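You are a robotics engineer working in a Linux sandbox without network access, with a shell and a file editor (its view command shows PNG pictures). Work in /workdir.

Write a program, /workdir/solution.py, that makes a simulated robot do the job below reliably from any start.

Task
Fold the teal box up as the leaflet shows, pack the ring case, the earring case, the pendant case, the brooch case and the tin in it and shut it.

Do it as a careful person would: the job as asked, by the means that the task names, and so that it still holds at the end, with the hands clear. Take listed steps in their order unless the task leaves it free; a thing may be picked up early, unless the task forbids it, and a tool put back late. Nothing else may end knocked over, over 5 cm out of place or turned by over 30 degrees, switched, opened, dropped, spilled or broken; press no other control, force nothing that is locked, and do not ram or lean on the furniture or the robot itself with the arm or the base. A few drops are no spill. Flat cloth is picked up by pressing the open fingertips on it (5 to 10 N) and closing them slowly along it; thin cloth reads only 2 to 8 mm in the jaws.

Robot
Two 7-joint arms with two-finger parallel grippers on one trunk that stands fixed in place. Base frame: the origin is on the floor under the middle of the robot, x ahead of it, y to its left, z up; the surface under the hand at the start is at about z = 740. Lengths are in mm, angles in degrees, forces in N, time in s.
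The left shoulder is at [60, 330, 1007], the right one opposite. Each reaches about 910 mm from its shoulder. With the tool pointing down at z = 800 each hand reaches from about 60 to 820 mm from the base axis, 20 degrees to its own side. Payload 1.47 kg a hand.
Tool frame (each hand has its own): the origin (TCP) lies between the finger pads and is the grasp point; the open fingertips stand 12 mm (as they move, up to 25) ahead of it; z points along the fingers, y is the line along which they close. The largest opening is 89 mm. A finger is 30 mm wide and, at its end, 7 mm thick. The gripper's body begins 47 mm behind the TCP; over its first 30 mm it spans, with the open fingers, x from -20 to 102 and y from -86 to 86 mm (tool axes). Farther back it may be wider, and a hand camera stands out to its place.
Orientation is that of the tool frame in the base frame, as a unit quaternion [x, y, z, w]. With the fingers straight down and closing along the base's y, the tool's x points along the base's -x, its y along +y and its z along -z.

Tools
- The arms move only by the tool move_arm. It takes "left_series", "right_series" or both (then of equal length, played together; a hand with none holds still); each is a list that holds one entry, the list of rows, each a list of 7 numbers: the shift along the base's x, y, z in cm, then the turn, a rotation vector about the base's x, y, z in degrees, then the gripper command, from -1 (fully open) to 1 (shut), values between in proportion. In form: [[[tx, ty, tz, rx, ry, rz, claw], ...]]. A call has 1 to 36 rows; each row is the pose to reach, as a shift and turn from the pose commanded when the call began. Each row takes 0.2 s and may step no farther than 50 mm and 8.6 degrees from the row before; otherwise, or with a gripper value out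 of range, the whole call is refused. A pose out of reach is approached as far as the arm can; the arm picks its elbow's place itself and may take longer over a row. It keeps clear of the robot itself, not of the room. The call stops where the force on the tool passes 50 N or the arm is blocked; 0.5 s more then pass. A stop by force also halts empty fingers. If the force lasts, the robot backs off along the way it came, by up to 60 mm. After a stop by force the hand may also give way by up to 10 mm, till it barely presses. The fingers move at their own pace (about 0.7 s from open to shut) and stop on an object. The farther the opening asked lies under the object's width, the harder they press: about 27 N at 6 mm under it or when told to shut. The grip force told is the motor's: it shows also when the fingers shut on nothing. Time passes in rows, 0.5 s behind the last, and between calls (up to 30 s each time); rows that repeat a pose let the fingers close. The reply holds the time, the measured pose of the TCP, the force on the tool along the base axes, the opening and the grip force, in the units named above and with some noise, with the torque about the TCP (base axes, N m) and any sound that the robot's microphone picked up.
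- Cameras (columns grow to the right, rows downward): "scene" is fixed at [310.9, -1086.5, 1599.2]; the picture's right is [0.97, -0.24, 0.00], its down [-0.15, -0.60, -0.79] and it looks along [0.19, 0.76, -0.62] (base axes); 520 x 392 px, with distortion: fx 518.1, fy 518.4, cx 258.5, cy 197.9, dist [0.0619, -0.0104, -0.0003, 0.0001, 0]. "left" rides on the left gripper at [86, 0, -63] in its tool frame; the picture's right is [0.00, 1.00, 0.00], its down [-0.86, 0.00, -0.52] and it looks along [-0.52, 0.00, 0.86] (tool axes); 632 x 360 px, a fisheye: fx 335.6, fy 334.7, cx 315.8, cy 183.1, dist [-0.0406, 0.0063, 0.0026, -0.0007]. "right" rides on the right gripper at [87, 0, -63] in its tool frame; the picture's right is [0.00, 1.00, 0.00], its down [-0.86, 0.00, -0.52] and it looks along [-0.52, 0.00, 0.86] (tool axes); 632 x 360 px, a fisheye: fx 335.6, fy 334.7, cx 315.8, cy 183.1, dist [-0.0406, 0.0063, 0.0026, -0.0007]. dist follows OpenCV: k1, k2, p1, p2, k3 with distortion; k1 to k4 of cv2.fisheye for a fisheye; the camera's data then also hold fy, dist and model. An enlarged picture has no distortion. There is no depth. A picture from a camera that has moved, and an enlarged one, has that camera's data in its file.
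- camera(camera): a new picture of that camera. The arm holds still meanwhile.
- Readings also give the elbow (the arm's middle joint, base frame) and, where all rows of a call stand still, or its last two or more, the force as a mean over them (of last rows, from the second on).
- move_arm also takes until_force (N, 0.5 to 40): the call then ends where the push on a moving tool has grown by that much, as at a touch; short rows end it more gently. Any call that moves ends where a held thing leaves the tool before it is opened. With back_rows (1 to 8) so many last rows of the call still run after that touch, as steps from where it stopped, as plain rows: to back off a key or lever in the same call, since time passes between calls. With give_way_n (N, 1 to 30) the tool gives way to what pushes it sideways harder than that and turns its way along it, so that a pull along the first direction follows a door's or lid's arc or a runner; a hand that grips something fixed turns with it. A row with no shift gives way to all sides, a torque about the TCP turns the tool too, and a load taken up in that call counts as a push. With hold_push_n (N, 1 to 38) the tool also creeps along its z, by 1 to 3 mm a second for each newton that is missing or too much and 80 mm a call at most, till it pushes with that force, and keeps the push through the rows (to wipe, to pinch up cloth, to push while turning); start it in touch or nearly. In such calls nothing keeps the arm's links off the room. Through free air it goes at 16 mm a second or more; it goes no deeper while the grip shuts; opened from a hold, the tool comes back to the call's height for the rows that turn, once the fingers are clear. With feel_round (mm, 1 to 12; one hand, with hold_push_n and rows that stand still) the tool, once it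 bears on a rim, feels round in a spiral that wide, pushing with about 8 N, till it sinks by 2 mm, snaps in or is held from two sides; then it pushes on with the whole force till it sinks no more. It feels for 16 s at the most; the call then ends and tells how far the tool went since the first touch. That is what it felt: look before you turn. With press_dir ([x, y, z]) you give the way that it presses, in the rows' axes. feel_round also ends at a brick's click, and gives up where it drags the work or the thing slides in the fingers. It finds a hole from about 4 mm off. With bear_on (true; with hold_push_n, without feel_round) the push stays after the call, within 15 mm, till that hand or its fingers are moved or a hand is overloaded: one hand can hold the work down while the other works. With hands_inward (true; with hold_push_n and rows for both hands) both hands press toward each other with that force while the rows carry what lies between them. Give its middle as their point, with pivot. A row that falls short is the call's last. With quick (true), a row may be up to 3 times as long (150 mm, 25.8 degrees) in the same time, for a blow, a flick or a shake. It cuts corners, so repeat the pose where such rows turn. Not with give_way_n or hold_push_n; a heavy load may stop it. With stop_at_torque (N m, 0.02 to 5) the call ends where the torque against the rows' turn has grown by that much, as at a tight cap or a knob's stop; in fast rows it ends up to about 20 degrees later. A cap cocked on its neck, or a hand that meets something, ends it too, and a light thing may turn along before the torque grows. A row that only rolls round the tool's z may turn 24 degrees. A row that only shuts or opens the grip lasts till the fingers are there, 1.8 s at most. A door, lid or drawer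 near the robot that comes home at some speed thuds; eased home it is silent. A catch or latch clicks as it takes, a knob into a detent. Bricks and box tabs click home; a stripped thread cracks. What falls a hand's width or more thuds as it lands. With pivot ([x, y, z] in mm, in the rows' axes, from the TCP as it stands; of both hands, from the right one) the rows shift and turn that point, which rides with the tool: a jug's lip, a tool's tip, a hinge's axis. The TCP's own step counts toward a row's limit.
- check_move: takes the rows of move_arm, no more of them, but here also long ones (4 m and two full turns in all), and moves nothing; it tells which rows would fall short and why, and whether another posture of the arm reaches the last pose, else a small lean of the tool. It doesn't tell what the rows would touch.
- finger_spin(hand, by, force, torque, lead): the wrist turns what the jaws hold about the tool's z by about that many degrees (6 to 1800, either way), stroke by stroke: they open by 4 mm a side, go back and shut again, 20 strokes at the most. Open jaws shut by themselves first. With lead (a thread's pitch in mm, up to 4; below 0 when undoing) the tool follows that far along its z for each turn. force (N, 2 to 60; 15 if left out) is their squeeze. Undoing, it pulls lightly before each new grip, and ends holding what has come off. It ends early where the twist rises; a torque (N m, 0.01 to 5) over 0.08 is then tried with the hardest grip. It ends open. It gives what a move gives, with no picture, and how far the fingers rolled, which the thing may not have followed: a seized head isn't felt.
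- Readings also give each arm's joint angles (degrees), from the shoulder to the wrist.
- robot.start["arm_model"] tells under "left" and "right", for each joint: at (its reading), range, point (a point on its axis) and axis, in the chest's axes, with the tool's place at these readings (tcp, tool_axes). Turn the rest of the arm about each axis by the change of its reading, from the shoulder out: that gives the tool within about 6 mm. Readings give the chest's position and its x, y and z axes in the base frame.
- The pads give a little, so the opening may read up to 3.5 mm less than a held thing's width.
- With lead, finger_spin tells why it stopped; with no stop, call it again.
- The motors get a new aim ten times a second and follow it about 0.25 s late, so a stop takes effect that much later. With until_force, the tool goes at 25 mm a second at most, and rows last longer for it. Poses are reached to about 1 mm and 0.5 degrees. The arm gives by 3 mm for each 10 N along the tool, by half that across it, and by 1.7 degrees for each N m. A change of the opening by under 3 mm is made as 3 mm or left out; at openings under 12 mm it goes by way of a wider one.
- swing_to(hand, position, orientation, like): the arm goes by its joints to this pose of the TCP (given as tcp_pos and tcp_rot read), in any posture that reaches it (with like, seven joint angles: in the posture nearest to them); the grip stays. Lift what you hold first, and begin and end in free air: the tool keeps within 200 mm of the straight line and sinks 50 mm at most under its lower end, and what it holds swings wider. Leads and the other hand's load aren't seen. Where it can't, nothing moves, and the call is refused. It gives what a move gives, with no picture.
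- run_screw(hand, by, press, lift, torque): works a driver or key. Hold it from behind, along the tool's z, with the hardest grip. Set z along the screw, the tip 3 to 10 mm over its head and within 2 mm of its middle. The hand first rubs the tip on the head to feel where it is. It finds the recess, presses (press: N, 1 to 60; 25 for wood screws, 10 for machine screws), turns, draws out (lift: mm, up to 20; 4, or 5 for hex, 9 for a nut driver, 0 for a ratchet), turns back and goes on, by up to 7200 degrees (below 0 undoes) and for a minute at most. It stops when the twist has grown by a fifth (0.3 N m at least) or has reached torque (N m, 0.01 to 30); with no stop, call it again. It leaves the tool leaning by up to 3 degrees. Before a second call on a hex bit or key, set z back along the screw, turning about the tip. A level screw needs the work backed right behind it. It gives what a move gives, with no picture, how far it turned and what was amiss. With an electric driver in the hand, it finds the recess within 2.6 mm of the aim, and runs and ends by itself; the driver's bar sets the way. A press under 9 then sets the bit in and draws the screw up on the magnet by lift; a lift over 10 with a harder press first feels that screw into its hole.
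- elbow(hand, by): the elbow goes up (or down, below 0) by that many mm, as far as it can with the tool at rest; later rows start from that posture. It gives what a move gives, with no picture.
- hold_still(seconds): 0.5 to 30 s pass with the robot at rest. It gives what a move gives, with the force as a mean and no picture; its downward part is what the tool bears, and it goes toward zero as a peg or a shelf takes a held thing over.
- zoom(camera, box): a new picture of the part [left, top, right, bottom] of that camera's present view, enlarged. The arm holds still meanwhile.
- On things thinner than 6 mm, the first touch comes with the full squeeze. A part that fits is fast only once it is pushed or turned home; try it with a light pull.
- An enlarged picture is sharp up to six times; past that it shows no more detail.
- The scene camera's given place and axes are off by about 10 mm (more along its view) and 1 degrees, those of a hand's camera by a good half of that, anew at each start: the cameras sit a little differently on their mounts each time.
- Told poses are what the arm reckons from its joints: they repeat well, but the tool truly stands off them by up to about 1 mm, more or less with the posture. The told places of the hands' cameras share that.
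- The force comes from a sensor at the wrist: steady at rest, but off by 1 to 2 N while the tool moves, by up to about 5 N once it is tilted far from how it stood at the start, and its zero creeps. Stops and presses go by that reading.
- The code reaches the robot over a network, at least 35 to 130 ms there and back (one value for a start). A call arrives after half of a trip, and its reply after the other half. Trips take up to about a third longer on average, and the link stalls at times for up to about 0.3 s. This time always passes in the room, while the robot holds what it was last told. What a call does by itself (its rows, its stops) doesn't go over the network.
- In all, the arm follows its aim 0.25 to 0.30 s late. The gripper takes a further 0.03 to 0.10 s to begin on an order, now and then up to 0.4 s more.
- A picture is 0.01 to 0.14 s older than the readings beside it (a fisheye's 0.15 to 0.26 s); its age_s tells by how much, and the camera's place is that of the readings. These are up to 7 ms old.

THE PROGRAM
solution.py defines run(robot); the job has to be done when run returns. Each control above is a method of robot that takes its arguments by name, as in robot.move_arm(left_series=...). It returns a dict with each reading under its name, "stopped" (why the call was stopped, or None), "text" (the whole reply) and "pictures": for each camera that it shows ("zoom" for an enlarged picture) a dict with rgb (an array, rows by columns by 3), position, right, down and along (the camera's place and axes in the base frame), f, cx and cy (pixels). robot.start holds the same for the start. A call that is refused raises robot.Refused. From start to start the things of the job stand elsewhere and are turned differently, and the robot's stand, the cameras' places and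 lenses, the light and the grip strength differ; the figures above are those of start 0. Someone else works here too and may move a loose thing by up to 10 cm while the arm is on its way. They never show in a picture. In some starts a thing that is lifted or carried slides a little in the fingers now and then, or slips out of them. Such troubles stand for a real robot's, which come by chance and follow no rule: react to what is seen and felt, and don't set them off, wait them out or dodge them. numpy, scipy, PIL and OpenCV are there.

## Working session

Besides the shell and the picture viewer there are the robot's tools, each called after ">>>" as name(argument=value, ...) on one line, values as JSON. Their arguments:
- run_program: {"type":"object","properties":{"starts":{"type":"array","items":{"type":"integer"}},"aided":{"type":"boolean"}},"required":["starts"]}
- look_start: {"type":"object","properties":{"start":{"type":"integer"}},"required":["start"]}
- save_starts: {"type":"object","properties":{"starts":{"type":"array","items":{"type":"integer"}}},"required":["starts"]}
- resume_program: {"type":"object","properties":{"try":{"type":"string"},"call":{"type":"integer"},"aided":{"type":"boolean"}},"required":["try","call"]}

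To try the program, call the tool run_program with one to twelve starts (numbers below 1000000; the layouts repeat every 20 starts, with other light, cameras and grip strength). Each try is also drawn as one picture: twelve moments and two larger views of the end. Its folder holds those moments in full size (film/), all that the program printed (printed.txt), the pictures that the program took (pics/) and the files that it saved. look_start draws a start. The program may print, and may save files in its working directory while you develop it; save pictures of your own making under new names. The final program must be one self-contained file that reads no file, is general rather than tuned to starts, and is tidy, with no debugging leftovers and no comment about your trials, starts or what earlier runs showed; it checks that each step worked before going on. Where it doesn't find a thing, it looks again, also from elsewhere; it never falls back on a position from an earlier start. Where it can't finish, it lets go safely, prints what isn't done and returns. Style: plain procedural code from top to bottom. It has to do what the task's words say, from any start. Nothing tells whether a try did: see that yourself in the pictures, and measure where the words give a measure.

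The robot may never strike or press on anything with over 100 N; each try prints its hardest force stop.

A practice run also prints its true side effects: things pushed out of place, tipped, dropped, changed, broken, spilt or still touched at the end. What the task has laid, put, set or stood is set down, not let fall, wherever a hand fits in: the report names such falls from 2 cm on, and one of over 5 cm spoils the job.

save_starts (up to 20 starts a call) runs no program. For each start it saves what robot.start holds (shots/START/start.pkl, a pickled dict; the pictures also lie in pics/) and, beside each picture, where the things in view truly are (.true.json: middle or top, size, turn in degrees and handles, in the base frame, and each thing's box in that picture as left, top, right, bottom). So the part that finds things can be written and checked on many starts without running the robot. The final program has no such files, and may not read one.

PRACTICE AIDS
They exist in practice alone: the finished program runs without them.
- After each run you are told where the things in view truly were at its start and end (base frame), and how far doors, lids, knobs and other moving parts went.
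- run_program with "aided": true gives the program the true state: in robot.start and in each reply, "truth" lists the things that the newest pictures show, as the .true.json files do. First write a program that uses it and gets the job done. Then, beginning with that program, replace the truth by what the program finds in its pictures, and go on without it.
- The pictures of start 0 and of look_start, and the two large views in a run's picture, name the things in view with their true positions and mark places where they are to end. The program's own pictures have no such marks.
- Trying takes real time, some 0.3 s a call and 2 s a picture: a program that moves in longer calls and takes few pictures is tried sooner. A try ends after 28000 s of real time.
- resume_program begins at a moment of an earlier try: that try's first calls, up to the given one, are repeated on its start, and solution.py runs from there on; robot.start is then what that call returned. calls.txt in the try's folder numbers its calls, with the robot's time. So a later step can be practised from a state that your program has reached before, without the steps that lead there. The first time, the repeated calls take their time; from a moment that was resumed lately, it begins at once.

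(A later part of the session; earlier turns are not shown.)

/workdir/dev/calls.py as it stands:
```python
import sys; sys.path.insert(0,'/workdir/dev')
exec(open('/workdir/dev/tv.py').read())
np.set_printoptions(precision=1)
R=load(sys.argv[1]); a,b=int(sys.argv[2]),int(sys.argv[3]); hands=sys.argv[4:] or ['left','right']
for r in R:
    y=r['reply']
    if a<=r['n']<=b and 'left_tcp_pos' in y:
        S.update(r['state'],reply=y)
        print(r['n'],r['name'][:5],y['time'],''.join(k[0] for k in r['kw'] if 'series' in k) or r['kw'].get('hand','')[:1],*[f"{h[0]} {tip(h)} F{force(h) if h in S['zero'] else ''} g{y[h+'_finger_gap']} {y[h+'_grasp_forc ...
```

>>> run_program(starts=[107,108,109,110])

```text
start 107: the program ran to its end; ended at 1316 s after 799 calls; force stops 0; side effects: none; picture: runs/078_start107/film.png
truly, at the start (base frame, mm): teal box middle [437.0, 48.0, 741.0], turned -167.0 degrees; ring case middle [444.0, 479.0, 756.0], turned -6.0 degrees; teal box inside top [437.0, 46.0, 743.0], turned -167.0 degrees; earring case middle [617.0, 229.0, 753.0], turned -26.0 degrees; pendant case middle [685.0, 365.0, 753.0], turned 107.0 degrees; brooch case middle [419.0, -348.0, 754.0], turned 108.0 degrees; tin middle [552.0, -414.0, 752.0], turned 148.0 degrees; teal box right back ear middle [334.0, -86.0, 741.0], turned to 0.0 degrees (shut 90.0, open 0.0); teal box back wall middle [462.0, -60.0, 741.0], turned to -0.0 degrees (shut 90.0, open 0.0); teal box inner wall middle [397.0, 218.0, 741.0], turned to -0.0 degrees (shut 90.0, open 0.0); teal box wall top middle [404.0, 187.0, 741.0], turned to -0.0 degrees (shut 90.0, open 0.0); teal box front wall middle [412.0, 156.0, 741.0], turned to -0.0 degrees (shut 90.0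, open 0.0); teal box right lid wing middle [370.0, -193.0, 741.0], turned to 0.0 degrees (shut 90.0, open 0.0); teal box right side middle [310.0, 18.0, 741.0], turned to 0.0 degrees (shut 90.0, open 0.0); teal box lid middle [486.0, -163.0, 741.0], turned to 0.0 degrees (shut 90.0, open 0.0); teal box left front ear middle [540.0, 182.0, 741.0], turned to -0.0 degrees (shut 90.0, open 0.0)
truly, at the end (base frame, mm): teal box wall top middle [436.0, 156.0, 800.0], turned to 87.3 degrees (shut 90.0, open 0.0); teal box front wall middle [435.0, 159.0, 771.0], turned to 89.5 degrees (shut 90.0, open 0.0); teal box back wall middle [455.0, -4.0, 771.0], turned to 87.9 degrees (shut 90.0, open 0.0); teal box inner wall middle [436.0, 152.0, 771.0], turned to 92.0 degrees (shut 90.0, open 0.0); teal box lid flap middle [437.0, 148.0, 773.0], turned to 87.0 degrees (shut 90.0, open 0.0); teal box right back ear middle [383.0, -9.0, 771.0], turned to 89.6 degrees (shut 90.0, open 0.0); teal box lid middle [446.0, 71.0, 798.0], turned to 92.9 degrees (shut 90.0, open 0.0); teal box right lid wing middle [350.0, 62.0, 776.0], turned to 90.5 degrees (shut 90.0, open 0.0); teal box left lid wing middle [542.0, 86.0, 776.0], turned to 91.4 degrees (shut 90.0, open 0.0); teal box right side middle [344.0, 66.0, 771.0], turned to 89.4 degrees (shut 90.0, open 0.0); teal box left side middle [546.0, 90.0, 771.0], turned to 89.4 degrees (shut 90.0, open 0.0); leaflet middle [783.0, -26.0, 873.0], turned -92.0 degrees; filigree ring middle [400.0, -475.0, 745.0], turned -3.0 degrees; plain band middle [457.0, -490.0, 745.0], turned -162.0 degrees
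truly, parts that move: teal box right back ear turns from 90 (shut) to 0 (open) degrees: 0 at the start, -15.5 to 172 on the way, 89.6 at the end; teal box back wall turns from 90 (shut) to 0 (open) degrees: -0 at the start, -0 to 90.7 on the way, 87.9 at the end; teal box inner wall turns from 90 (shut) to 0 (open) degrees: -0 at the start, -0 to 122 on the way, 92 at the end; teal box wall top turns from 90 (shut) to 0 (open) degrees: -0 at the start, -0.1 to 88.7 on the way, 87.3 at the end; teal box front wall turns from 90 (shut) to 0 (open) degrees: -0 at the start, -0 to 92.1 on the way, 89.5 at the end; teal box right lid wing turns from 90 (shut) to 0 (open) degrees: 0 at the start, 0 to 162.8 on the way, 90.5 at the end; teal box right side turns from 90 (shut) to 0 (open) degrees: 0 at the start, 0 to 142.2 on the way, 89.4 at the end; teal box lid turns from 90 (shut) to 0 (open) degrees: 0 at the start, -1 to 92.9 on the way, 92.9 at the end
The box is folded, packed and shut.

start 108: the program ran to its end; ended at 1517 s after 886 calls; force stops 0; side effects: none; picture: runs/078_start108/film.png
truly, at the start (base frame, mm): teal box middle [459.0, 77.0, 741.0], turned 149.0 degrees; ring case middle [541.0, 325.0, 756.0], turned 97.0 degrees; teal box inside top [458.0, 76.0, 743.0], turned 149.0 degrees; earring case middle [349.0, 383.0, 753.0], turned 30.0 degrees; pendant case middle [709.0, 295.0, 753.0], turned -10.0 degrees; brooch case middle [451.0, -358.0, 754.0], turned 22.0 degrees; tin middle [561.0, -358.0, 752.0], turned -71.0 degrees; teal box left back ear middle [515.0, -82.0, 741.0], turned to 0.0 degrees (shut 90.0, open 0.0); teal box right front ear middle [403.0, 237.0, 741.0], turned to -0.0 degrees (shut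 90.0, open 0.0); teal box left lid wing middle [447.0, -173.0, 741.0], turned to 0.0 degrees (shut 90.0, open 0.0); teal box left side middle [571.0, 10.0, 741.0], turned to 0.0 degrees (shut 90.0, open 0.0); teal box back wall middle [401.0, -18.0, 741.0], turned to -0.0 degrees (shut 90.0, open 0.0); teal box right side middle [347.0, 145.0, 741.0], turned to 0.0 degrees (shut 90.0, open 0.0); leaflet middle [786.0, -118.0, 873.0], turned -90.0 degrees; teal box lid middle [347.0, -108.0, 741.0], turned to 0.0 degrees (shut 90.0, open 0.0); teal box front wall middle [516.0, 172.0, 741.0], turned to -0.0 degrees (shut 90.0, open 0.0)
truly, at the end (base frame, mm): teal box wall top middle [502.0, 195.0, 800.0], turned to 86.9 degrees (shut 90.0, open 0.0); teal box front wall middle [503.0, 198.0, 771.0], turned to 89.5 degrees (shut 90.0, open 0.0); teal box back wall middle [459.0, 39.0, 771.0], turned to 87.9 degrees (shut 90.0, open 0.0); teal box inner wall middle [501.0, 191.0, 771.0], turned to 92.4 degrees (shut 90.0, open 0.0); teal box lid flap middle [500.0, 187.0, 773.0], turned to 86.9 degrees (shut 90.0, open 0.0); teal box lid middle [479.0, 112.0, 798.0], turned to 92.9 degrees (shut 90.0, open 0.0); teal box left lid wing middle [573.0, 90.0, 776.0], turned to 91.4 degrees (shut 90.0, open 0.0); teal box left side middle [579.0, 92.0, 771.0], turned to 89.4 degrees (shut 90.0, open 0.0); teal box right side middle [383.0, 146.0, 771.0], turned to 89.4 degrees (shut 90.0, open 0.0); leaflet middle [786.0, -118.0, 873.0], turned -90.0 degrees
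truly, parts that move: teal box left back ear turns from 90 (shut) to 0 (open) degrees: 0 at the start, -19.4 to 172 on the way, 89.6 at the end; teal box right front ear turns from 90 (shut) to 0 (open) degrees: -0 at the start, -14.9 to 147.4 on the way, 89.6 at the end; teal box left lid wing turns from 90 (shut) to 0 (open) degrees: 0 at the start, 0 to 163.4 on the way, 91.4 at the end; teal box left side turns from 90 (shut) to 0 (open) degrees: 0 at the start, 0 to 143.7 on the way, 89.4 at the end; teal box back wall turns from 90 (shut) to 0 (open) degrees: -0 at the start, -0 to 90.7 on the way, 87.9 at the end; teal box right side turns from 90 (shut) to 0 (open) degrees: 0 at the start, 0 to 142 on the way, 89.4 at the end; teal box lid turns from 90 (shut) to 0 (open) degrees: 0 at the start, -1.2 to 92.9 on the way, 92.9 at the end; teal box front wall turns from 90 (shut) to 0 (open) degrees: -0 at the start, -0 to 91 on the way, 89.5 at the end
The box is folded, packed and shut.

start 109: the program ran to its end; ended at 1490 s after 857 calls; force stops 0; side effects: none; picture: runs/078_start109/film.png
truly, at the start (base frame, mm): teal box middle [440.0, 136.0, 741.0], turned -177.0 degrees; ring case middle [339.0, 507.0, 756.0], turned -158.0 degrees; teal box inside top [441.0, 134.0, 743.0], turned -177.0 degrees; earring case middle [260.0, 360.0, 753.0], turned -21.0 degrees; pendant case middle [582.0, 417.0, 753.0], turned -13.0 degrees; brooch case middle [378.0, -307.0, 754.0], turned 80.0 degrees; tin middle [503.0, -321.0, 752.0], turned 11.0 degrees; teal box lid middle [451.0, -80.0, 741.0], turned to 0.0 degrees (shut 90.0, open 0.0); teal box back wall middle [446.0, 25.0, 741.0], turned to -0.0 degrees (shut 90.0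, open 0.0); teal box left lid wing middle [571.0, -77.0, 741.0], turned to 0.0 degrees (shut 90.0, open 0.0); teal box inner wall middle [432.0, 311.0, 741.0], turned to -0.0 degrees (shut 90.0, open 0.0); teal box wall top middle [433.0, 279.0, 741.0], turned to -0.0 degrees (shut 90.0, open 0.0); teal box left back ear middle [576.0, 35.0, 741.0], turned to 0.0 degrees (shut 90.0, open 0.0); teal box right lid wing middle [332.0, -89.0, 741.0], turned to 0.0 degrees (shut 90.0, open 0.0); teal box lid flap middle [456.0, -181.0, 741.0], turned to 0.0 degrees (shut 90.0, open 0.0); teal box front wall middle [435.0, 247.0, 741.0], turned to -0.0 degrees (shut 90.0, open 0.0)
truly, at the end (base frame, mm): teal box middle [433.0, 177.0, 741.0], turned -180.0 degrees; teal box wall top middle [432.0, 256.0, 800.0], turned to 88.3 degrees (shut 90.0, open 0.0); teal box back wall middle [433.0, 94.0, 771.0], turned to 88.0 degrees (shut 90.0, open 0.0); teal box front wall middle [432.0, 259.0, 771.0], turned to 89.5 degrees (shut 90.0, open 0.0); teal box inner wall middle [432.0, 252.0, 771.0], turned to 91.0 degrees (shut 90.0, open 0.0); teal box lid middle [433.0, 170.0, 796.0], turned to 94.5 degrees (shut 90.0, open 0.0); teal box left side middle [534.0, 178.0, 771.0], turned to 89.7 degrees (shut 90.0, open 0.0); teal box right side middle [331.0, 176.0, 771.0], turned to 89.7 degrees (shut 90.0, open 0.0); leaflet middle [749.0, 26.0, 873.0], turned -97.0 degrees
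truly, parts that move: teal box lid turns from 90 (shut) to 0 (open) degrees: 0 at the start, -1.2 to 94.5 on the way, 94.5 at the end; teal box back wall turns from 90 (shut) to 0 (open) degrees: -0 at the start, -0 to 90.7 on the way, 88 at the end; teal box left lid wing turns from 90 (shut) to 0 (open) degrees: 0 at the start, 0 to 164.3 on the way, 91.4 at the end; teal box inner wall turns from 90 (shut) to 0 (open) degrees: -0 at the start, -0 to 122.2 on the way, 91 at the end; teal box wall top turns from 90 (shut) to 0 (open) degrees: -0 at the start, -0.1 to 89.7 on the way, 88.3 at the end; teal box left back ear turns from 90 (shut) to 0 (open) degrees: 0 at the start, -17.8 to 172 on the way, 89.7 at the end; teal box right lid wing turns from 90 (shut) to 0 (open) degrees: 0 at the start, 0 to 162.9 on the way, 90.8 at the end; teal box lid flap turns from 90 (shut) to 0 (open) degrees: 0 at the start, -8.9 to 118.9 on the way, 85.3 at the end
lid: the lid did not come down on the walls
The box is folded, packed and shut.

start 110: the program ran to its end; ended at 1356 s after 819 calls; force stops 0; side effects: none; picture: runs/078_start110/film.png
truly, at the start (base frame, mm): teal box middle [528.0, 45.0, 741.0], turned 158.0 degrees; ring case middle [457.0, 277.0, 756.0], turned 175.0 degrees; teal box inside top [527.0, 44.0, 743.0], turned 158.0 degrees; earring case middle [526.0, 305.0, 753.0], turned -179.0 degrees; pendant case middle [683.0, 295.0, 753.0], turned -51.0 degrees; brooch case middle [587.0, -400.0, 754.0], turned -39.0 degrees; tin middle [433.0, -406.0, 752.0], turned -30.0 degrees; teal box right front ear middle [446.0, 193.0, 741.0], turned to -0.0 degrees (shut 90.0, open 0.0); teal box wall top middle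 [580.0, 179.0, 741.0], turned to -0.0 degrees (shut 90.0, open 0.0); teal box inner wall middle [592.0, 208.0, 741.0], turned to -0.0 degrees (shut 90.0, open 0.0); teal box front wall middle [568.0, 149.0, 741.0], turned to -0.0 degrees (shut 90.0, open 0.0); teal box right side middle [406.0, 93.0, 741.0], turned to 0.0 degrees (shut 90.0, open 0.0); teal box lid middle [448.0, -156.0, 741.0], turned to 0.0 degrees (shut 90.0, open 0.0); teal box lid flap middle [411.0, -250.0, 741.0], turned to 0.0 degrees (shut 90.0, open 0.0); teal box right lid wing middle [336.0, -115.0, 741.0], turned to 0.0 degrees (shut 90.0, open 0.0); teal box back wall middle [487.0, -58.0, 741.0], turned to -0.0 degrees (shut 90.0, open 0.0)
truly, at the end (base frame, mm): teal box wall top middle [539.0, 154.0, 800.0], turned to 88.3 degrees (shut 90.0, open 0.0); teal box front wall middle [539.0, 157.0, 771.0], turned to 89.5 degrees (shut 90.0, open 0.0); teal box back wall middle [511.0, -5.0, 771.0], turned to 87.9 degrees (shut 90.0, open 0.0); teal box inner wall middle [538.0, 150.0, 771.0], turned to 91.0 degrees (shut 90.0, open 0.0); teal box lid flap middle [537.0, 145.0, 773.0], turned to 86.9 degrees (shut 90.0, open 0.0); teal box lid middle [524.0, 69.0, 798.0], turned to 93.0 degrees (shut 90.0, open 0.0); teal box right lid wing middle [430.0, 89.0, 776.0], turned to 91.5 degrees (shut 90.0, open 0.0); teal box left lid wing middle [620.0, 56.0, 776.0], turned to 90.8 degrees (shut 90.0, open 0.0); teal box right side middle [425.0, 94.0, 771.0], turned to 89.4 degrees (shut 90.0, open 0.0); teal box left side middle [626.0, 59.0, 771.0], turned to 89.4 degrees (shut 90.0, open 0.0); leaflet middle [815.0, -30.0, 873.0], turned -94.0 degrees
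truly, parts that move: teal box right front ear turns from 90 (shut) to 0 (open) degrees: -0 at the start, -20.6 to 147.5 on the way, 89.6 at the end; teal box wall top turns from 90 (shut) to 0 (open) degrees: -0 at the start, -0.1 to 89.7 on the way, 88.3 at the end; teal box inner wall turns from 90 (shut) to 0 (open) degrees: -0 at the start, -0 to 122.3 on the way, 91 at the end; teal box front wall turns from 90 (shut) to 0 (open) degrees: -0 at the start, -0 to 90.8 on the way, 89.5 at the end; teal box right side turns from 90 (shut) to 0 (open) degrees: 0 at the start, 0 to 144.1 on the way, 89.4 at the end; teal box lid turns from 90 (shut) to 0 (open) degrees: 0 at the start, -1 to 93 on the way, 93 at the end; teal box lid flap turns from 90 (shut) to 0 (open) degrees: 0 at the start, -8.9 to 121.5 on the way, 86.9 at the end; teal box right lid wing turns from 90 (shut) to 0 (open) degrees: 0 at the start, 0 to 164.7 on the way, 91.5 at the end
The box is folded, packed and shut.
```

```bash
cd /workdir; cat /tmp/t10.out; dev/S 078_start109 'MARK shut' '' 200; for s in 107 108 109 110; do echo == $s; grep -e PRINT -e 'MARK slide' -e '  set ' -e 'MARK pack' runs/078_start$s/log.txt | cut -c1-130; done
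```

```text
0 [535.  15.  -3.] [535.  15.  -3.] [535.  65.  -3.] 
     rin c3 | ear c33 L14 w42>98mm c1/3 | pen c3 | bro c3 | tin c2 slot[0. 3.] r4 s0 3s
1 [452. 142. -36.] [472. 162. -18.] [432. 182.  -6.] 
     rin c3 | ear c3 | pen c5 | bro c4 | tin c3 slot[-3.  3.] r4 s4 3s
2 [587. -75. -23.] [527. -35.  10.] [497.   5.   7.] 
     rin c3 | ear c3 | pen c3 | bro c3 | tin c2 slot[-0.  3.] r4 s0 3s
3 [399.  26. -15.] [419.   6. -18.] [419.  66.   0.] 
     rin c3 | ear c31 | pen c4 | bro c3 | tin c3 slot[0. 3.] r4 s0 3s
4 [460.  -4.  -3.] [450.  -4.  -3.] [450.  -4.  -3.] 
     rin c3 | ear c3 | pen c5 | bro c3 | tin c2 slot[0. 3.] r4 s0 7s
5 [531. -30. -16.] [531. -30.  11.] [491.  -0.  11.] 
     rin c3 | ear c6 | pen c41 L28 w70>149mm c1/5 | bro c3 | tin c2 slot[0. 3.] r4 s0 3s
6 [469.  31.  10.] [499.  71.  -5.] [499.  71.  -5.] 
     rin c3 | ear c3 | pen c3 | bro c3 | tin c3 slot[-0.  3.] r4 s0 3s
7 [437.  48.  13.] [437.  38.   4.] [447.  78.   7.] 
     rin c2 | ear c7 | pen c3 | bro c3 | tin c2 slot[-0.  3.] r4 s0 3s
8 [458.  77. -31.] [458.  77. -16.] [478. 127. -16.] 
     rin c3 | ear c3 | pen c3 | bro c3 | tin c2 slot[0. 3.] r4 s0 3s
9 [441. 136.   3.] [441. 136.  -3.] [431. 176.  -0.] 
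     rin c3 | ear c36 L14 w42>143mm c4/5 | pen c2 | bro c3 | tin c2 slot[-3.  3.] r4 s2 3s
10 [528.  46. -22.] [498.   6. -19.] [518.  86. -10.] 
     rin c3 | ear c3 | pen c3 | bro c3 | tin c2 slot[-0.  3.] r4 s0 3s
11 [443. 123.   8.] [463.  63.  20.] [423. 163.  20.] 
     rin c2 | ear c3 | pen c7 | bro c2 | tin c3 slot[0. 3.] r4 s0 3s
12 [579. -55.   6.] [539. -25.   9.] [529. -55. -12.] 
     rin c2 | ear c3 | pen c3 | bro c4 | tin c2 slot[0. 3.] r4 s0 3s
13 [611.   2. -22.] [541. -28.  17.] [521.  42.  14.] 
     rin c2 | ear c6 | pen c3 | bro c33 L14 w50>140mm c0/3 | tin c2 slot[0. 3.] r4 s0 3s
14 [625.  96.  -9.] [575. 176.  -9.] [555.  46.  -6.] 
     rin c34 L14 w46>86mm c0/2 | ear c3 | pen c38 L28 w46>172mm c0/3 | bro c3 | tin c12 slot[-3.  3.] r4 s1 3s
15 [590. -18. -13.] [550.  -8.  14.] [520.  72.  14.] 
     rin c3 | ear c3 | pen c41 L28 w46>164mm c1/3 | bro c3 | tin c33 L14 w47>114mm c0/2 slot[0. 3.] r4 s0 4s
16 [371. 114.  14.] [391. 114. -16.] [431. 164. -16.] 
     rin c3 | ear c5 | pen c3 | bro c2 | tin c3 slot[0. 3.] r4 s0 3s
17 [562.  -4.   9.] [532. -34.   3.] [532. -34.   3.] 
     rin c3 | ear c2 | pen c56 L42 w70>158mm c0/3 | bro c3 | tin c2 slot[-0.  3.] r4 s0 3s
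18 [564. -14. -21.] [554.  26.   9.] [544.  56.   6.] 
     rin c3 | ear c36 L14 w55>121mm c1/3 | pen c3 | bro c42 L42 w50>267mm c0/3 | tin c2 slot[-3.  3.] r4 s1 3s
19 [476.  44. -13.] [476.  44. -13.] [486. 124.   5.] 
     rin c3 | ear c3 | pen c5 | bro c3 | tin c3 slot[-3.  3.] r4 s2 3s
MARK shut call 768 t 1322.3 [-28, -12, 9, 138, 2, 53, 48] [10, -10, 9, 136, 2, 53, 86]
 lift 10 212.7 3.9 0.0
 lift 20 213.2 3.3 -0.2
 lift 31 213.4 3.2 -0.2
 lift 42 213.6 0.0 -0.1
 lift 50 211.8 -0.4 -0.2
 lift 57 209.7 -0.1 -0.4
 lift 63 207.9 -0.2 -0.3
 lift 68 205.9 -0.2 -0.5
 lift 72 204.0 -0.3 -0.4
 over [-0.5 0.3 2. ]
 flap [0.7 2.2 0.6] [ 0.1 -0.5 0.7]
 tuck [-0. 2.5 -0.4] [-0.4 -0.2 2.6]
 tuck [ 0.1 2.6 -1.1] [-0.9 -1.2 4.1]
 tuck [ 0.1 2.2 -1.2] [-0.6 -1. 4.6]
 down [0.2 1.5 2.3]
 down [0.2 1.9 2.7]
 down [0.2 1.9 1.8]
 pressed [ 1. 59.6 55.8] [-2.3 -0.6 14.3]
PRINT lid: the lid did not come down on the walls
 over [-0.2 -0.1 -0.2]
 flap [-0.1 0.1 -0.1] [-0.2 0. -0.1]
 tuck [-0.1 0.2 -0.1] [-0.1 0. -0. ]
 tuck [-0.1 0.1 -0.1] [-0.2 -0. -0. ]
 tuck [-0. 0.1 -0. ] [-0.2 0.1 0.1]
 down [-0.1 -0. -0. ]
 down [-0.1 -0. 0.1]
 down [-0. -0. 0.1]
 pressed [ 0.1 62.5 60.6] [-1.2 0.5 16.7]
PRINT The box is folded, packed and shut.
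MARK end call 857 t 1489.9 [-10, -15, 10, 142, 3, 53, 66] [47, 12, -3, 111, 1, 57, 111]
== 107
MARK slide_box  call 29 t 40.2 [13, -16, 8, 142, 3, 54, 100] [31, 4, -2, 122, 0, 54, 85]
MARK slide_box  call 176 t 256.8 [35, 14, -8, 139, 45, 22, 79] [31, -1, 0, 127, 0, 54, 97]
MARK slide_box  call 190 t 285.2 [35, 14, -8, 139, 45, 22, 79] [32, 0, -1, 126, 0, 54, 96]
MARK slide_box  call 353 t 580.6 [9, -12, 9, 139, 2, 53, 89] [45, 1, -14, 125, 0, 54, 95]
MARK slide_box  call 475 t 770.7 [74, 35, -18, 109, -10, 30, 164] [-4, -5, 9, 131, 1, 53, 66]
MARK pack_things  call 605 t 974.2 [55, 18, -13, 115, 26, 36, 30] [6, -4, -2, 131, 0, 53, 67]
MARK pack ring case call 608 t 979.0 [-13, -19, 9, 145, 4, 54, 67] [6, -4, -2, 131, 0, 53, 67]
  set ring case [-62.   27.4  99.3] [ 0.8  1.4 78.2] 37.6 [-0.  -0.2  0.2]
MARK pack earring case call 674 t 1083.0 [8, -10, 1, 110, 0, 81, 99] [8, -10, 2, 110, 0, 81, 99]
  set earring case [ 0.1 28.  16.2] [ 0.  -0.   0.3] 41.2 [-1.2  1.1  4.8]
MARK pack pendant case call 692 t 1116.0 [17, -1, 14, 128, 0, 52, 37] [7, -4, -2, 131, 0, 53, 67]
  set pendant case [ 39.  -39.2  15.8] [-0.  -0.2  0.2] 68.8 [-1.   0.8  3.4]
MARK pack brooch case call 708 t 1146.1 [12, 14, 23, 112, -7, 55, -45] [7, -4, -2, 131, 0, 53, 67]
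  set brooch case [-48.8 -38.   24.4] [-0.7 -0.1  6.5] 49.2 [ 0.2 -0.   1. ]
MARK pack tin call 726 t 1181.5 [-14, -19, 10, 145, 4, 54, 67] [18, 10, 30, 116, -6, 55, -45]
  set tin [63.5 29.5 14.3] [0.5 0.4 0.4] 46.8 [-0.2 -0.9  3.1]
PRINT The box is folded, packed and shut.
== 108
MARK slide_box  call 29 t 43.3 [11, 7, 4, 117, 0, 56, 52] [29, -5, 12, 131, 1, 54, 139]
MARK slide_box  call 157 t 243.9 [18, 1, -5, 125, 0, 54, 67] [58, 23, -14, 128, 46, 19, 107]
MARK slide_box  call 231 t 367.0 [2, 21, 18, 130, 22, 28, 77] [42, 1, -7, 125, 0, 54, 115]
MARK slide_box  call 245 t 396.7 [2, 21, 18, 130, 22, 28, 77] [43, 2, -8, 124, 0, 54, 114]
MARK slide_box  call 415 t 710.9 [6, 0, 6, 126, 0, 54, 70] [39, 3, -4, 122, 0, 54, 114]
MARK slide_box  call 540 t 915.5 [60, 21, -7, 132, -32, 14, 158] [26, -23, -9, 148, -4, 55, 104]
MARK pack_things  call 676 t 1135.4 [22, 12, 18, 121, 18, 41, 10] [25, -24, -9, 149, -5, 54, 103]
MARK pack ring case call 679 t 1139.5 [-5, 8, -2, 116, 0, 56, 46] [25, -24, -9, 149, -5, 54, 103]
  set ring case [-62.8  26.1  22.5] [0.3 0.1 0.6] 45.1 [-1.8  0.3  5.1]
MARK pack earring case call 730 t 1227.2 [16, -8, 8, 136, 2, 53, 8] [10, -23, 6, 148, 3, 54, 97]
  set earring case [ 0.7 28.1 15.7] [ 0.6 -0.  -0.2] 41.3 [-1.1 -0.3  3.5]
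MARK pack pendant case call 746 t 1258.0 [-1, 4, 24, 124, -2, 52, 10] [10, -23, 6, 148, 3, 54, 97]
  set pendant case [ 39.3 -39.7  17. ] [ 0.1 -0.8  1.3] 69.1 [0.1 0.2 1. ]
MARK pack brooch case call 762 t 1290.4 [-5, 16, 38, 112, -12, 56, -67] [10, -23, 6, 148, 3, 54, 97]
  set brooch case [-47.7 -37.5  18.1] [0.4 0.3 0.2] 49.3 [ 0.4 -1.2  3.1]
MARK pack tin call 780 t 1328.9 [-9, 8, 2, 116, 0, 56, 46] [17, 24, 38, 101, -17, 60, -14]
  set tin [63.3 29.3 14.1] [0.4 0.2 0.2] 46.7 [0.4 0.1 3.1]
PRINT The box is folded, packed and shut.
== 109
MARK slide_box  call 29 t 46.4 [2, -14, 5, 141, 2, 53, 77] [44, 9, -5, 115, 1, 56, 104]
MARK slide_box  call 120 t 185.4 [-4, -12, 10, 138, 2, 53, 71] [56, 26, -9, 122, 40, 23, 105]
MARK slide_box  call 193 t 306.7 [22, 12, -6, 142, 41, 26, 68] [43, 8, -3, 116, 0, 56, 108]
MARK slide_box  call 207 t 337.2 [22, 12, -6, 142, 41, 26, 68] [44, 9, -5, 116, 1, 56, 106]
MARK slide_box  call 372 t 638.2 [-6, -13, 11, 140, 3, 53, 73] [46, 10, -6, 114, 1, 56, 106]
MARK slide_box  call 496 t 842.5 [56, 19, -4, 133, -37, 20, 176] [9, -10, 10, 137, 2, 53, 86]
MARK pack_things  call 632 t 1063.1 [32, 4, 4, 132, 23, 36, 18] [9, -10, 10, 137, 2, 53, 85]
MARK pack ring case call 635 t 1067.8 [-27, -11, 9, 138, 2, 53, 48] [9, -10, 10, 137, 2, 53, 85]
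  set ring case [-78.1 187.   98.7] [-19.4 160.5  77.6] 37.6 [-0.4 -0.1 -0.3]
  set ring case [-62.3  26.3  22.2] [0.7 0.3 0.3] 45.1 [-1.5  0.4  5.4]
MARK pack earring case call 688 t 1155.7 [12, -23, 10, 149, 5, 54, 19] [14, -9, 6, 136, 1, 53, 85]
  set earring case [-42.2 252.9  12.9] [ 0.4  0.4 -0.1] 41.3 [-0.6 -0.6  4.1]
  set earring case [ 0.1 28.5 16.1] [0.1 0.4 0.2] 41.3 [-1.8  0.5  4.8]
MARK pack pendant case call 716 t 1212.1 [15, -10, 4, 138, 1, 52, 19] [13, -9, 6, 136, 1, 53, 85]
  set pendant case [ 39.2 -38.7  23.1] [0.2 0.3 7.5] 68.8 [-0.  -0.1  0.8]
MARK pack brooch case call 732 t 1243.9 [2, 2, 23, 126, -1, 52, -63] [13, -9, 6, 136, 1, 53, 85]
  set brooch case [-48.1 -38.   17.9] [-0.1  0.1  0. ] 49.3 [-0.4 -0.9  4. ]
MARK pack tin call 750 t 1283.3 [-28, -12, 9, 138, 2, 53, 48] [27, 25, 32, 99, -15, 61, -26]
  set tin [60.1 29.  14.2] [0.2 0.1 0.3] 46.4 [-0.  -0.1  2.6]
PRINT lid: the lid did not come down on the walls
PRINT The box is folded, packed and shut.
== 110
MARK slide_box  call 29 t 40.8 [22, 17, -7, 105, 3, 59, 60] [30, 4, 0, 121, 0, 55, 120]
MARK slide_box  call 122 t 182.2 [22, 13, -3, 110, 1, 57, 67] [22, 21, 13, 133, 23, 13, 121]
MARK slide_box  call 194 t 296.1 [10, 30, 14, 115, 17, 33, 81] [42, 0, -14, 126, 0, 54, 113]
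MARK slide_box  call 209 t 327.0 [10, 30, 14, 115, 17, 33, 81] [41, 1, -15, 125, 1, 54, 111]
MARK slide_box  call 385 t 638.7 [23, 11, -5, 112, 1, 57, 70] [26, 2, 2, 124, 0, 54, 111]
MARK slide_box  call 511 t 839.9 [67, 33, -14, 114, -12, 21, 145] [-9, -10, 15, 137, 3, 53, 82]
MARK pack_things  call 641 t 1043.2 [29, 24, 11, 105, 15, 44, 18] [-6, -10, 12, 137, 3, 53, 82]
MARK pack ring case call 644 t 1047.2 [1, 12, -4, 111, 1, 57, 55] [-6, -10, 11, 137, 3, 53, 82]
  set ring case [-62.4  26.1  21.8] [ 0.6  0.  -0.1] 44.8 [-0.1  0.2  3. ]
MARK pack earring case call 691 t 1121.5 [11, 2, 17, 124, -1, 54, 18] [-5, -10, 10, 137, 2, 53, 83]
  set earring case [ 0.4 28.1 16.3] [ 0.4 -0.   0.4] 40.9 [-0.9  0.2  3.2]
MARK pack pendant case call 707 t 1148.5 [17, 13, 10, 111, -3, 56, 17] [-5, -10, 11, 137, 2, 53, 83]
  set pendant case [ 39.6 -38.8  16.6] [0.6 0.  1. ] 68.8 [-1.   1.7  4.4]
MARK pack brooch case call 723 t 1179.5 [8, 27, 28, 96, -14, 61, -60] [-5, -10, 11, 137, 2, 53, 83]
  set brooch case [-47.1 -37.3  18. ] [1.  0.6 0.2] 48.8 [-0.6 -0.7  3.9]
MARK pack tin call 741 t 1216.2 [0, 12, -3, 111, 1, 57, 55] [18, 22, 28, 102, -12, 59, -29]
  set tin [63.5 29.4 14.4] [0.6 0.3 0.5] 46.4 [ 0.2 -0.3  2.7]
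PRINT The box is folded, packed and shut.
```

View /workdir/runs/078_start109/film.png

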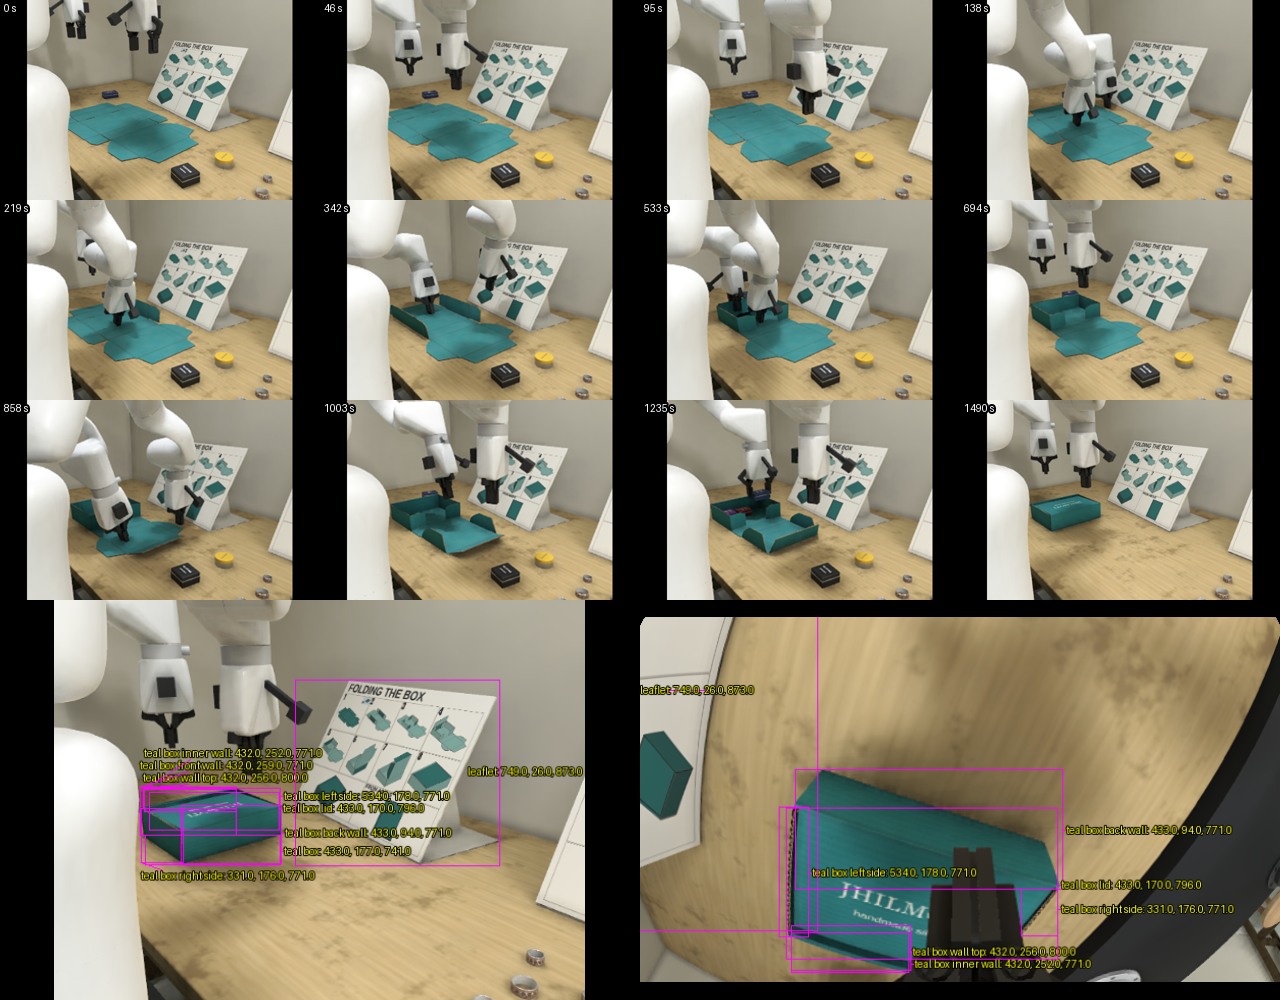

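```bash
cd /workdir; grep -H 'pressed' runs/0[5-7]*/log.txt | cut -c1-100; for s in 107 110; do n=$(grep 'MARK end' runs/078_start$s/log.txt | awk '{print $4}'); python3 dev/calls.py 078_start$s $((n-27)) $((n-12)) | cut -c1-130; done; python3 dev/calls.py 078_start109 800 815 | cut -c1-130; for s in 107 109 108 110; do dev/S 078_start$s 'MARK fold_side far' 'MARK fold_ears' 120 | grep -v -e carry -e share | awk '/over/{l=$0;next}{if(l)print l;l="";print}' | cut -c1-70; done
```

```text
runs/055_start4/log.txt:  pressed [ 0.6 62.7 61.7] [-0.1  0.5 14. ]
runs/055_start4/log.txt:  pressed [ 1.  62.3 60.8] [-0.5  0.5 14.2]
runs/055_start4/log.txt:  pressed [-0.1 61.4 61. ] [-1.8 -0.5 14.6]
runs/057_start32/log.txt:  pressed [ 0.3 62.2 61.1] [-1.3  0.6 14.2]
runs/057_start33/log.txt:  pressed [ 0.4 62.1 61. ] [-0.8  0.3 13.8]
runs/057_start37/log.txt:  pressed [ 0.3 62.  60.6] [-1.6  0.4 13.3]
runs/058_start22/log.txt:  pressed [ 0.5 62.5 61. ] [-0.2  0.1 14. ]
runs/058_start34/log.txt:  pressed [ 0.2 61.9 60.8] [-0.  -0.6 13.1]
runs/061_start31/log.txt:  pressed [-0.3 62.  61.3] [-2.4  0.  13.2]
runs/066_start55/log.txt:  pressed [ 0.2 61.7 61.3] [-1.1  0.1 13.4]
runs/077_start63/log.txt:  pressed [-0.3 62.1 60.9] [-1.1  0.9 16.4]
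runs/078_start107/log.txt:  pressed [-0.8 61.8 61.8] [ 0.1  0.1 13.5]
runs/078_start108/log.txt:  pressed [-0.1 62.2 60.6] [-0.6 -1.3 14.4]
runs/078_start109/log.txt:  pressed [ 1.  59.6 55.8] [-2.3 -0.6 14.3]
runs/078_start109/log.txt:  pressed [ 0.1 62.5 60.6] [-1.2  0.5 16.7]
runs/078_start110/log.txt:  pressed [ 0.5 62.2 60.8] [-0.7 -0.5 14.8]
772 move_ 1272.4 r l [-0.3 88.5 32.2] F[-0.3  0.2  0. ] g0.0 14.9 r [  0.7 -48.1  84.6] F[0.2 0.8 2.6] g0.0 14.2 
773 move_ 1277.8 l l [ 0.6 65.2 90.5] F[0.6 2.3 1. ] g0.0 14.8 r [  0.5 -48.   84.3] F[ 0.1 -0.2  0.9] g0.0 14.2 
774 move_ 1279.1 rl l [ 0.4 66.2 81. ] F[0.  2.1 0.5] g0.0 15.3 r [ -0.1 -45.6  81.3] F[0.4 0.  1.6] g0.0 13.8 
775 move_ 1280.3 rl l [ 0.3 67.  75.6] F[-0.2  2.5 -0.2] g0.0 15.2 r [  0.  -44.9  79.4] F[-1.  -0.3  3.6] g0.0 14.0 
776 move_ 1281.5 rl l [-0.4 69.1 72.4] F[-0.   2.1 -1. ] g0.0 14.8 r [ -0.1 -43.8  77.5] F[-1.7 -1.1  4.8] g0.0 13.6 
777 move_ 1283.5 l l [ -0.4  94.4 114.9] F[-0.2 -0.1 -0. ] g0.0 15.3 r [  0.1 -43.3  76.5] F[-0.7  0.3  3.3] g0.0 14.3 
778 move_ 1284.7 r l [ -0.4  94.4 114.9] F[-0.1 -0.1 -0.1] g0.0 15.3 r [  0.3 -42.   71.9] F[-0.4  0.9  3.1] g0.0 14.5 
779 move_ 1285.9 r l [ -0.4  94.4 114.9] F[-0.1 -0.1 -0.1] g0.0 15.4 r [  0.1 -40.9  67.4] F[0.1 2.2 3.2] g0.0 14.4 
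780 move_ 1287.2 r l [ -0.3  94.4 114.9] F[-0.1 -0.1 -0. ] g0.0 14.6 r [  0.3 -41.5  62.9] F[-0.4  2.2  2.2] g0.0 14.4 
781 move_ 1288.8 l l [ -0.1  61.4 100.1] F[0.2 0.1 0.1] g0.0 14.2 r [  0.3 -41.4  62.6] F[-0.5  1.2  2.1] g0.0 14.1 
782 move_ 1291.2 l l [ 0.2 61.8 68.4] F[-0.3  0.   0.5] g0.0 15.3 r [  0.3 -41.4  62.5] F[-0.3  0.7  1.5] g0.0 14.5 
783 move_ 1293.6 r l [ 0.2 61.9 68.4] F[-0.4 -0.   0.5] g0.0 15.3 r [  1.  -41.1 115.5] F[-0.1  0.9 -0.2] g0.0 16.4 
784 move_ 1294.8 l l [-0.  62.  64.6] F[-0.4  0.4  1.2] g0.0 15.5 r [  0.9 -41.2 115.3] F[ 0.1  0.1 -0.2] g0.0 16.2 
785 move_ 1296.0 l l [-0.4 62.9 62.9] F[ 0.1 -0.5  1.4] g0.0 14.9 r [  0.9 -41.2 115.3] F[ 0.1  0.1 -0.2] g0.0 16.2 
786 move_ 1297.2 l l [-0.8 61.7 61.8] F[-0.6  0.6  2.8] g0.0 15.2 r [  0.9 -41.2 115.4] F[ 0.1  0.1 -0.2] g0.0 16.2 
787 move_ 1298.5 l l [-0.8 61.7 61.8] F[-1.7  1.1  5.5] g0.0 15.1 r [  0.8 -41.2 115.4] F[ 0.   0.1 -0.2] g0.0 15.7 
792 move_ 1317.5 l l [ 0.3 64.9 90.1] F[1.4 2.3 0.8] g0.0 22.8 r [  0.1 -47.1  84.6] F[-0.1 -0.7  0.7] g0.0 21.9 
793 move_ 1318.7 rl l [ 0.1 66.  80.6] F[ 0.4  2.  -0.1] g0.0 22.8 r [  0.3 -45.7  82. ] F[-0.5 -0.2  1.8] g0.0 22.1 
794 move_ 1319.9 rl l [ 0.1 67.2 76.1] F[ 0.4  2.4 -0.6] g0.0 22.4 r [  0.3 -44.8  80.2] F[-1.8 -1.2  3.9] g0.0 22.2 
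795 move_ 1321.1 rl l [-0.  69.6 72.6] F[ 0.4  1.8 -0.9] g0.0 22.1 r [  0.2 -43.1  77.7] F[-1.7 -0.9  4.5] g0.0 22.2 
796 move_ 1323.2 l l [  0.   94.9 115.2] F[0.2 0.1 0.3] g0.0 22.6 r [  0.4 -43.   77.2] F[-0.5  0.4  2.7] g0.0 22.1 
797 move_ 1324.4 r l [ -0.1  94.8 115. ] F[ 0.2 -0.   0.2] g0.0 22.2 r [  0.3 -41.9  72.3] F[-0.5  1.3  2.5] g0.0 22.0 
798 move_ 1325.6 r l [ -0.1  94.8 115. ] F[ 0.2 -0.1  0.2] g0.0 22.9 r [  0.6 -40.9  67.9] F[-0.2  2.1  2.5] g0.0 22.2 
799 move_ 1326.8 r l [  0.   94.9 115. ] F[ 0.2 -0.1  0.1] g0.0 22.7 r [ -0.  -41.6  63.2] F[0.2 2.1 1.7] g0.0 21.9 
800 move_ 1328.5 l l [ -0.2  62.3 100.2] F[ 0.5 -0.3  0.1] g0.0 22.8 r [ -0.2 -42.   62.8] F[-0.5  1.1  0.7] g0.0 22.0 
801 move_ 1330.9 l l [-0.2 61.8 68.1] F[0.  0.3 0. ] g0.0 22.7 r [ -0.  -41.9  62.8] F[-0.2  0.8  0.2] g0.0 21.7 
802 move_ 1333.3 r l [-0.2 61.8 68.1] F[-0.   0.3  0. ] g0.0 22.5 r [  0.6 -41.9 115.5] F[-0.3  0.6 -0.4] g0.0 20.5 
803 move_ 1334.5 l l [ 0.2 61.8 64.2] F[0.1 0.2 1.4] g0.0 22.9 r [  0.5 -41.9 115.3] F[ 0.2  0.  -0.1] g0.0 20.7 
804 move_ 1335.8 l l [ 0.1 61.9 62.8] F[-0.   0.1  1.2] g0.0 22.8 r [  0.5 -41.9 115.3] F[ 0.2  0.1 -0.1] g0.0 20.1 
805 move_ 1337.0 l l [ 0.5 62.1 61.3] F[-0.1  0.5  1.1] g0.0 22.7 r [  0.5 -41.9 115.3] F[ 0.2  0.1 -0.1] g0.0 21.1 
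806 move_ 1338.2 l l [ 0.5 62.1 61. ] F[-1.5  0.7  4.1] g0.0 22.2 r [  0.5 -41.9 115.4] F[ 0.1  0.1 -0.1] g0.0 20.2 
807 move_ 1339.5 l l [ 0.5 62.1 60.9] F[-3.5  0.2 12.1] g0.0 22.1 r [  0.3 -41.9 115.5] F[ 0.2  0.  -0.1] g0.0 20.4 
800 move_ 1387.3 l l [  0.2  94.3 114.8] F[-0.1 -0.  -0.1] g0.0 21.1 r [  0.4 -43.7  77.6] F[-0.5 -0.5  4. ] g0.0 19.9 
801 move_ 1388.6 r l [  0.2  94.4 114.7] F[-0.   0.  -0.2] g0.0 21.3 r [  0.2 -42.4  71.7] F[0.2 1.5 2.3] g0.0 20.2 
802 move_ 1389.8 r l [  0.2  94.4 114.7] F[-0.   0.  -0.2] g0.0 21.1 r [  0.  -41.   67.3] F[0.2 1.9 2.7] g0.0 20.0 
803 move_ 1391.1 r l [  0.2  94.4 114.7] F[-0.1  0.1 -0.2] g0.0 21.1 r [  0.  -42.1  62.2] F[0.2 1.9 1.8] g0.0 19.9 
804 move_ 1392.8 l l [ 0.7 61.8 99.7] F[ 0.1  0.2 -0.4] g0.0 21.7 r [  0.3 -42.6  61.9] F[-0.1  0.6  0.8] g0.0 20.2 
805 move_ 1395.2 l l [ 0.  62.1 68. ] F[-0.1 -0.   0.5] g0.0 21.2 r [  0.3 -42.2  61.9] F[0.1 0.8 0.2] g0.0 19.5 
806 move_ 1397.8 r l [ 0.1 62.2 68.1] F[-0.1 -0.2  0.4] g0.0 21.3 r [  0.5 -42.1 115.3] F[ 0.2  0.8 -0.2] g0.0 18.7 
807 move_ 1399.0 l l [ 0.2 62.1 64.5] F[-0.3  0.   1.2] g0.0 20.8 r [  0.5 -42.  115.2] F[-0.   0.1  0. ] g0.0 19.1 
808 move_ 1400.3 l l [ 0.2 62.3 62.8] F[-0.1 -0.   1.4] g0.0 20.8 r [  0.5 -42.  115.2] F[-0.1  0.1 -0. ] g0.0 18.6 
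809 move_ 1401.6 l l [-0.4 61.8 60.9] F[0.5 0.5 1.7] g0.0 21.0 r [  0.5 -42.  115.2] F[-0.1  0.1 -0. ] g0.0 19.2 
810 move_ 1402.9 l l [-0.1 62.  59.9] F[-1.  -1.5  2.5] g0.0 20.5 r [  0.5 -42.1 115.3] F[-0.   0.1 -0. ] g0.0 18.9 
811 move_ 1404.1 l l [ 0.9 60.5 58.1] F[-0.9 -2.3  8. ] g0.0 21.0 r [  0.5 -42.1 115.3] F[-0.1  0.1  0. ] g0.0 18.5 
812 move_ 1405.5 l l [ 0.9 59.8 56.2] F[-0.3 -2.2 10.4] g0.0 20.7 r [  0.4 -42.1 115.3] F[-0.   0.2  0. ] g0.0 19.3 
813 move_ 1406.7 l l [ 1.  59.6 55.8] F[-2.3 -0.6 14.3] g0.0 21.0 r [  0.4 -42.2 115.4] F[-0.1  0.2  0. ] g0.0 19.2 
814 move_ 1409.2 l l [  1.   59.8 115.1] F[-0.2 -0.1  0.3] g0.0 21.4 r [  0.5 -42.  115.2] F[-0.1  0.2  0. ] g0.0 19.0 
815 move_ 1411.0 l l [  1.2  99.9 155. ] F[-0.  -0.   0.1] g0.0 20.7 r [  0.5 -42.  115.2] F[-0.1  0.2  0. ] g0.0 19.0 
MARK fold_side far call 65 t 94.6 [17, -9, 2, 136, 0, 53, 84] [24, -3,
 over 156 146.0 [1.7 0.9 9.4]
MARK fold_side near call 119 t 173.6 [10, -10, 9, 136, 2, 53, 86] [31,
 over 153 145.8 [-2.5 -0.7 6.8]
MARK slide_box call 176 t 256.8 [35, 14, -8, 139, 45, 22, 79] [31, -1,
MARK fold_side near call 176 t 256.8 [35, 14, -8, 139, 45, 22, 79] [31
 over 153 146.1 [-3.1 -1.1 8.4]
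MARK fold_ears call 190 t 285.2 [35, 14, -8, 139, 45, 22, 79] [32, 0, 
MARK fold_side far call 65 t 101.4 [-6, -11, 12, 138, 3, 53, 69] [39, 
 over 156 145.8 [1.4 0.6 8.5]
MARK slide_box call 120 t 185.4 [-4, -12, 10, 138, 2, 53, 71] [56, 26,
MARK fold_side far call 120 t 185.4 [-4, -12, 10, 138, 2, 53, 71] [56,
 over 159 146.0 [2.9 1.1 9.5]
MARK fold_side near call 136 t 218.8 [-4, -12, 10, 139, 2, 53, 72] [56
 over 153 146.4 [-3.2 -0.7 6.9]
MARK slide_box call 193 t 306.7 [22, 12, -6, 142, 41, 26, 68] [43, 8, 
MARK fold_side near call 193 t 306.7 [22, 12, -6, 142, 41, 26, 68] [43
 over 153 145.8 [-3.1 -1.9 7.6]
MARK fold_ears call 207 t 337.2 [22, 12, -6, 142, 41, 26, 68] [44, 9, 
MARK fold_side far call 103 t 159.0 [13, 0, 1, 126, 0, 54, 69] [26, 0,
 over 156 146.6 [1.9 0.5 8.7]
MARK slide_box call 157 t 243.9 [18, 1, -5, 125, 0, 54, 67] [58, 23, -
MARK fold_side far call 157 t 243.9 [18, 1, -5, 125, 0, 54, 67] [58, 2
 over 159 146.6 [ 1.3 -0.5 11.3]
MARK fold_side near call 173 t 277.1 [18, 0, -4, 126, 0, 54, 69] [58, 
 over 153 146.6 [-2.3 -2.1 7. ]
MARK slide_box call 231 t 367.0 [2, 21, 18, 130, 22, 28, 77] [42, 1, -
MARK fold_side near call 231 t 367.0 [2, 21, 18, 130, 22, 28, 77] [42,
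 over 153 145.6 [-3.4 -2.1 7.5]
MARK fold_ears call 245 t 396.7 [2, 21, 18, 130, 22, 28, 77] [43, 2, -
MARK fold_side far call 67 t 96.8 [23, 12, -3, 111, 1, 57, 69] [21, -2
 over 156 145.6 [1.5 0. 8. ]
MARK slide_box call 122 t 182.2 [22, 13, -3, 110, 1, 57, 67] [22, 21, 
MARK fold_side far call 122 t 182.2 [22, 13, -3, 110, 1, 57, 67] [22, 
 over 159 145.9 [2.7 0.7 9.4]
MARK fold_side near call 138 t 213.3 [24, 12, -5, 111, 1, 57, 69] [22,
 over 153 146.1 [-2.6 -2.4 7.1]
MARK slide_box call 194 t 296.1 [10, 30, 14, 115, 17, 33, 81] [42, 0, 
MARK fold_side near call 194 t 296.1 [10, 30, 14, 115, 17, 33, 81] [42
 over 156 147.2 [-3.9 -3.2 9.9]
MARK fold_ears call 209 t 327.0 [10, 30, 14, 115, 17, 33, 81] [41, 1, 
```

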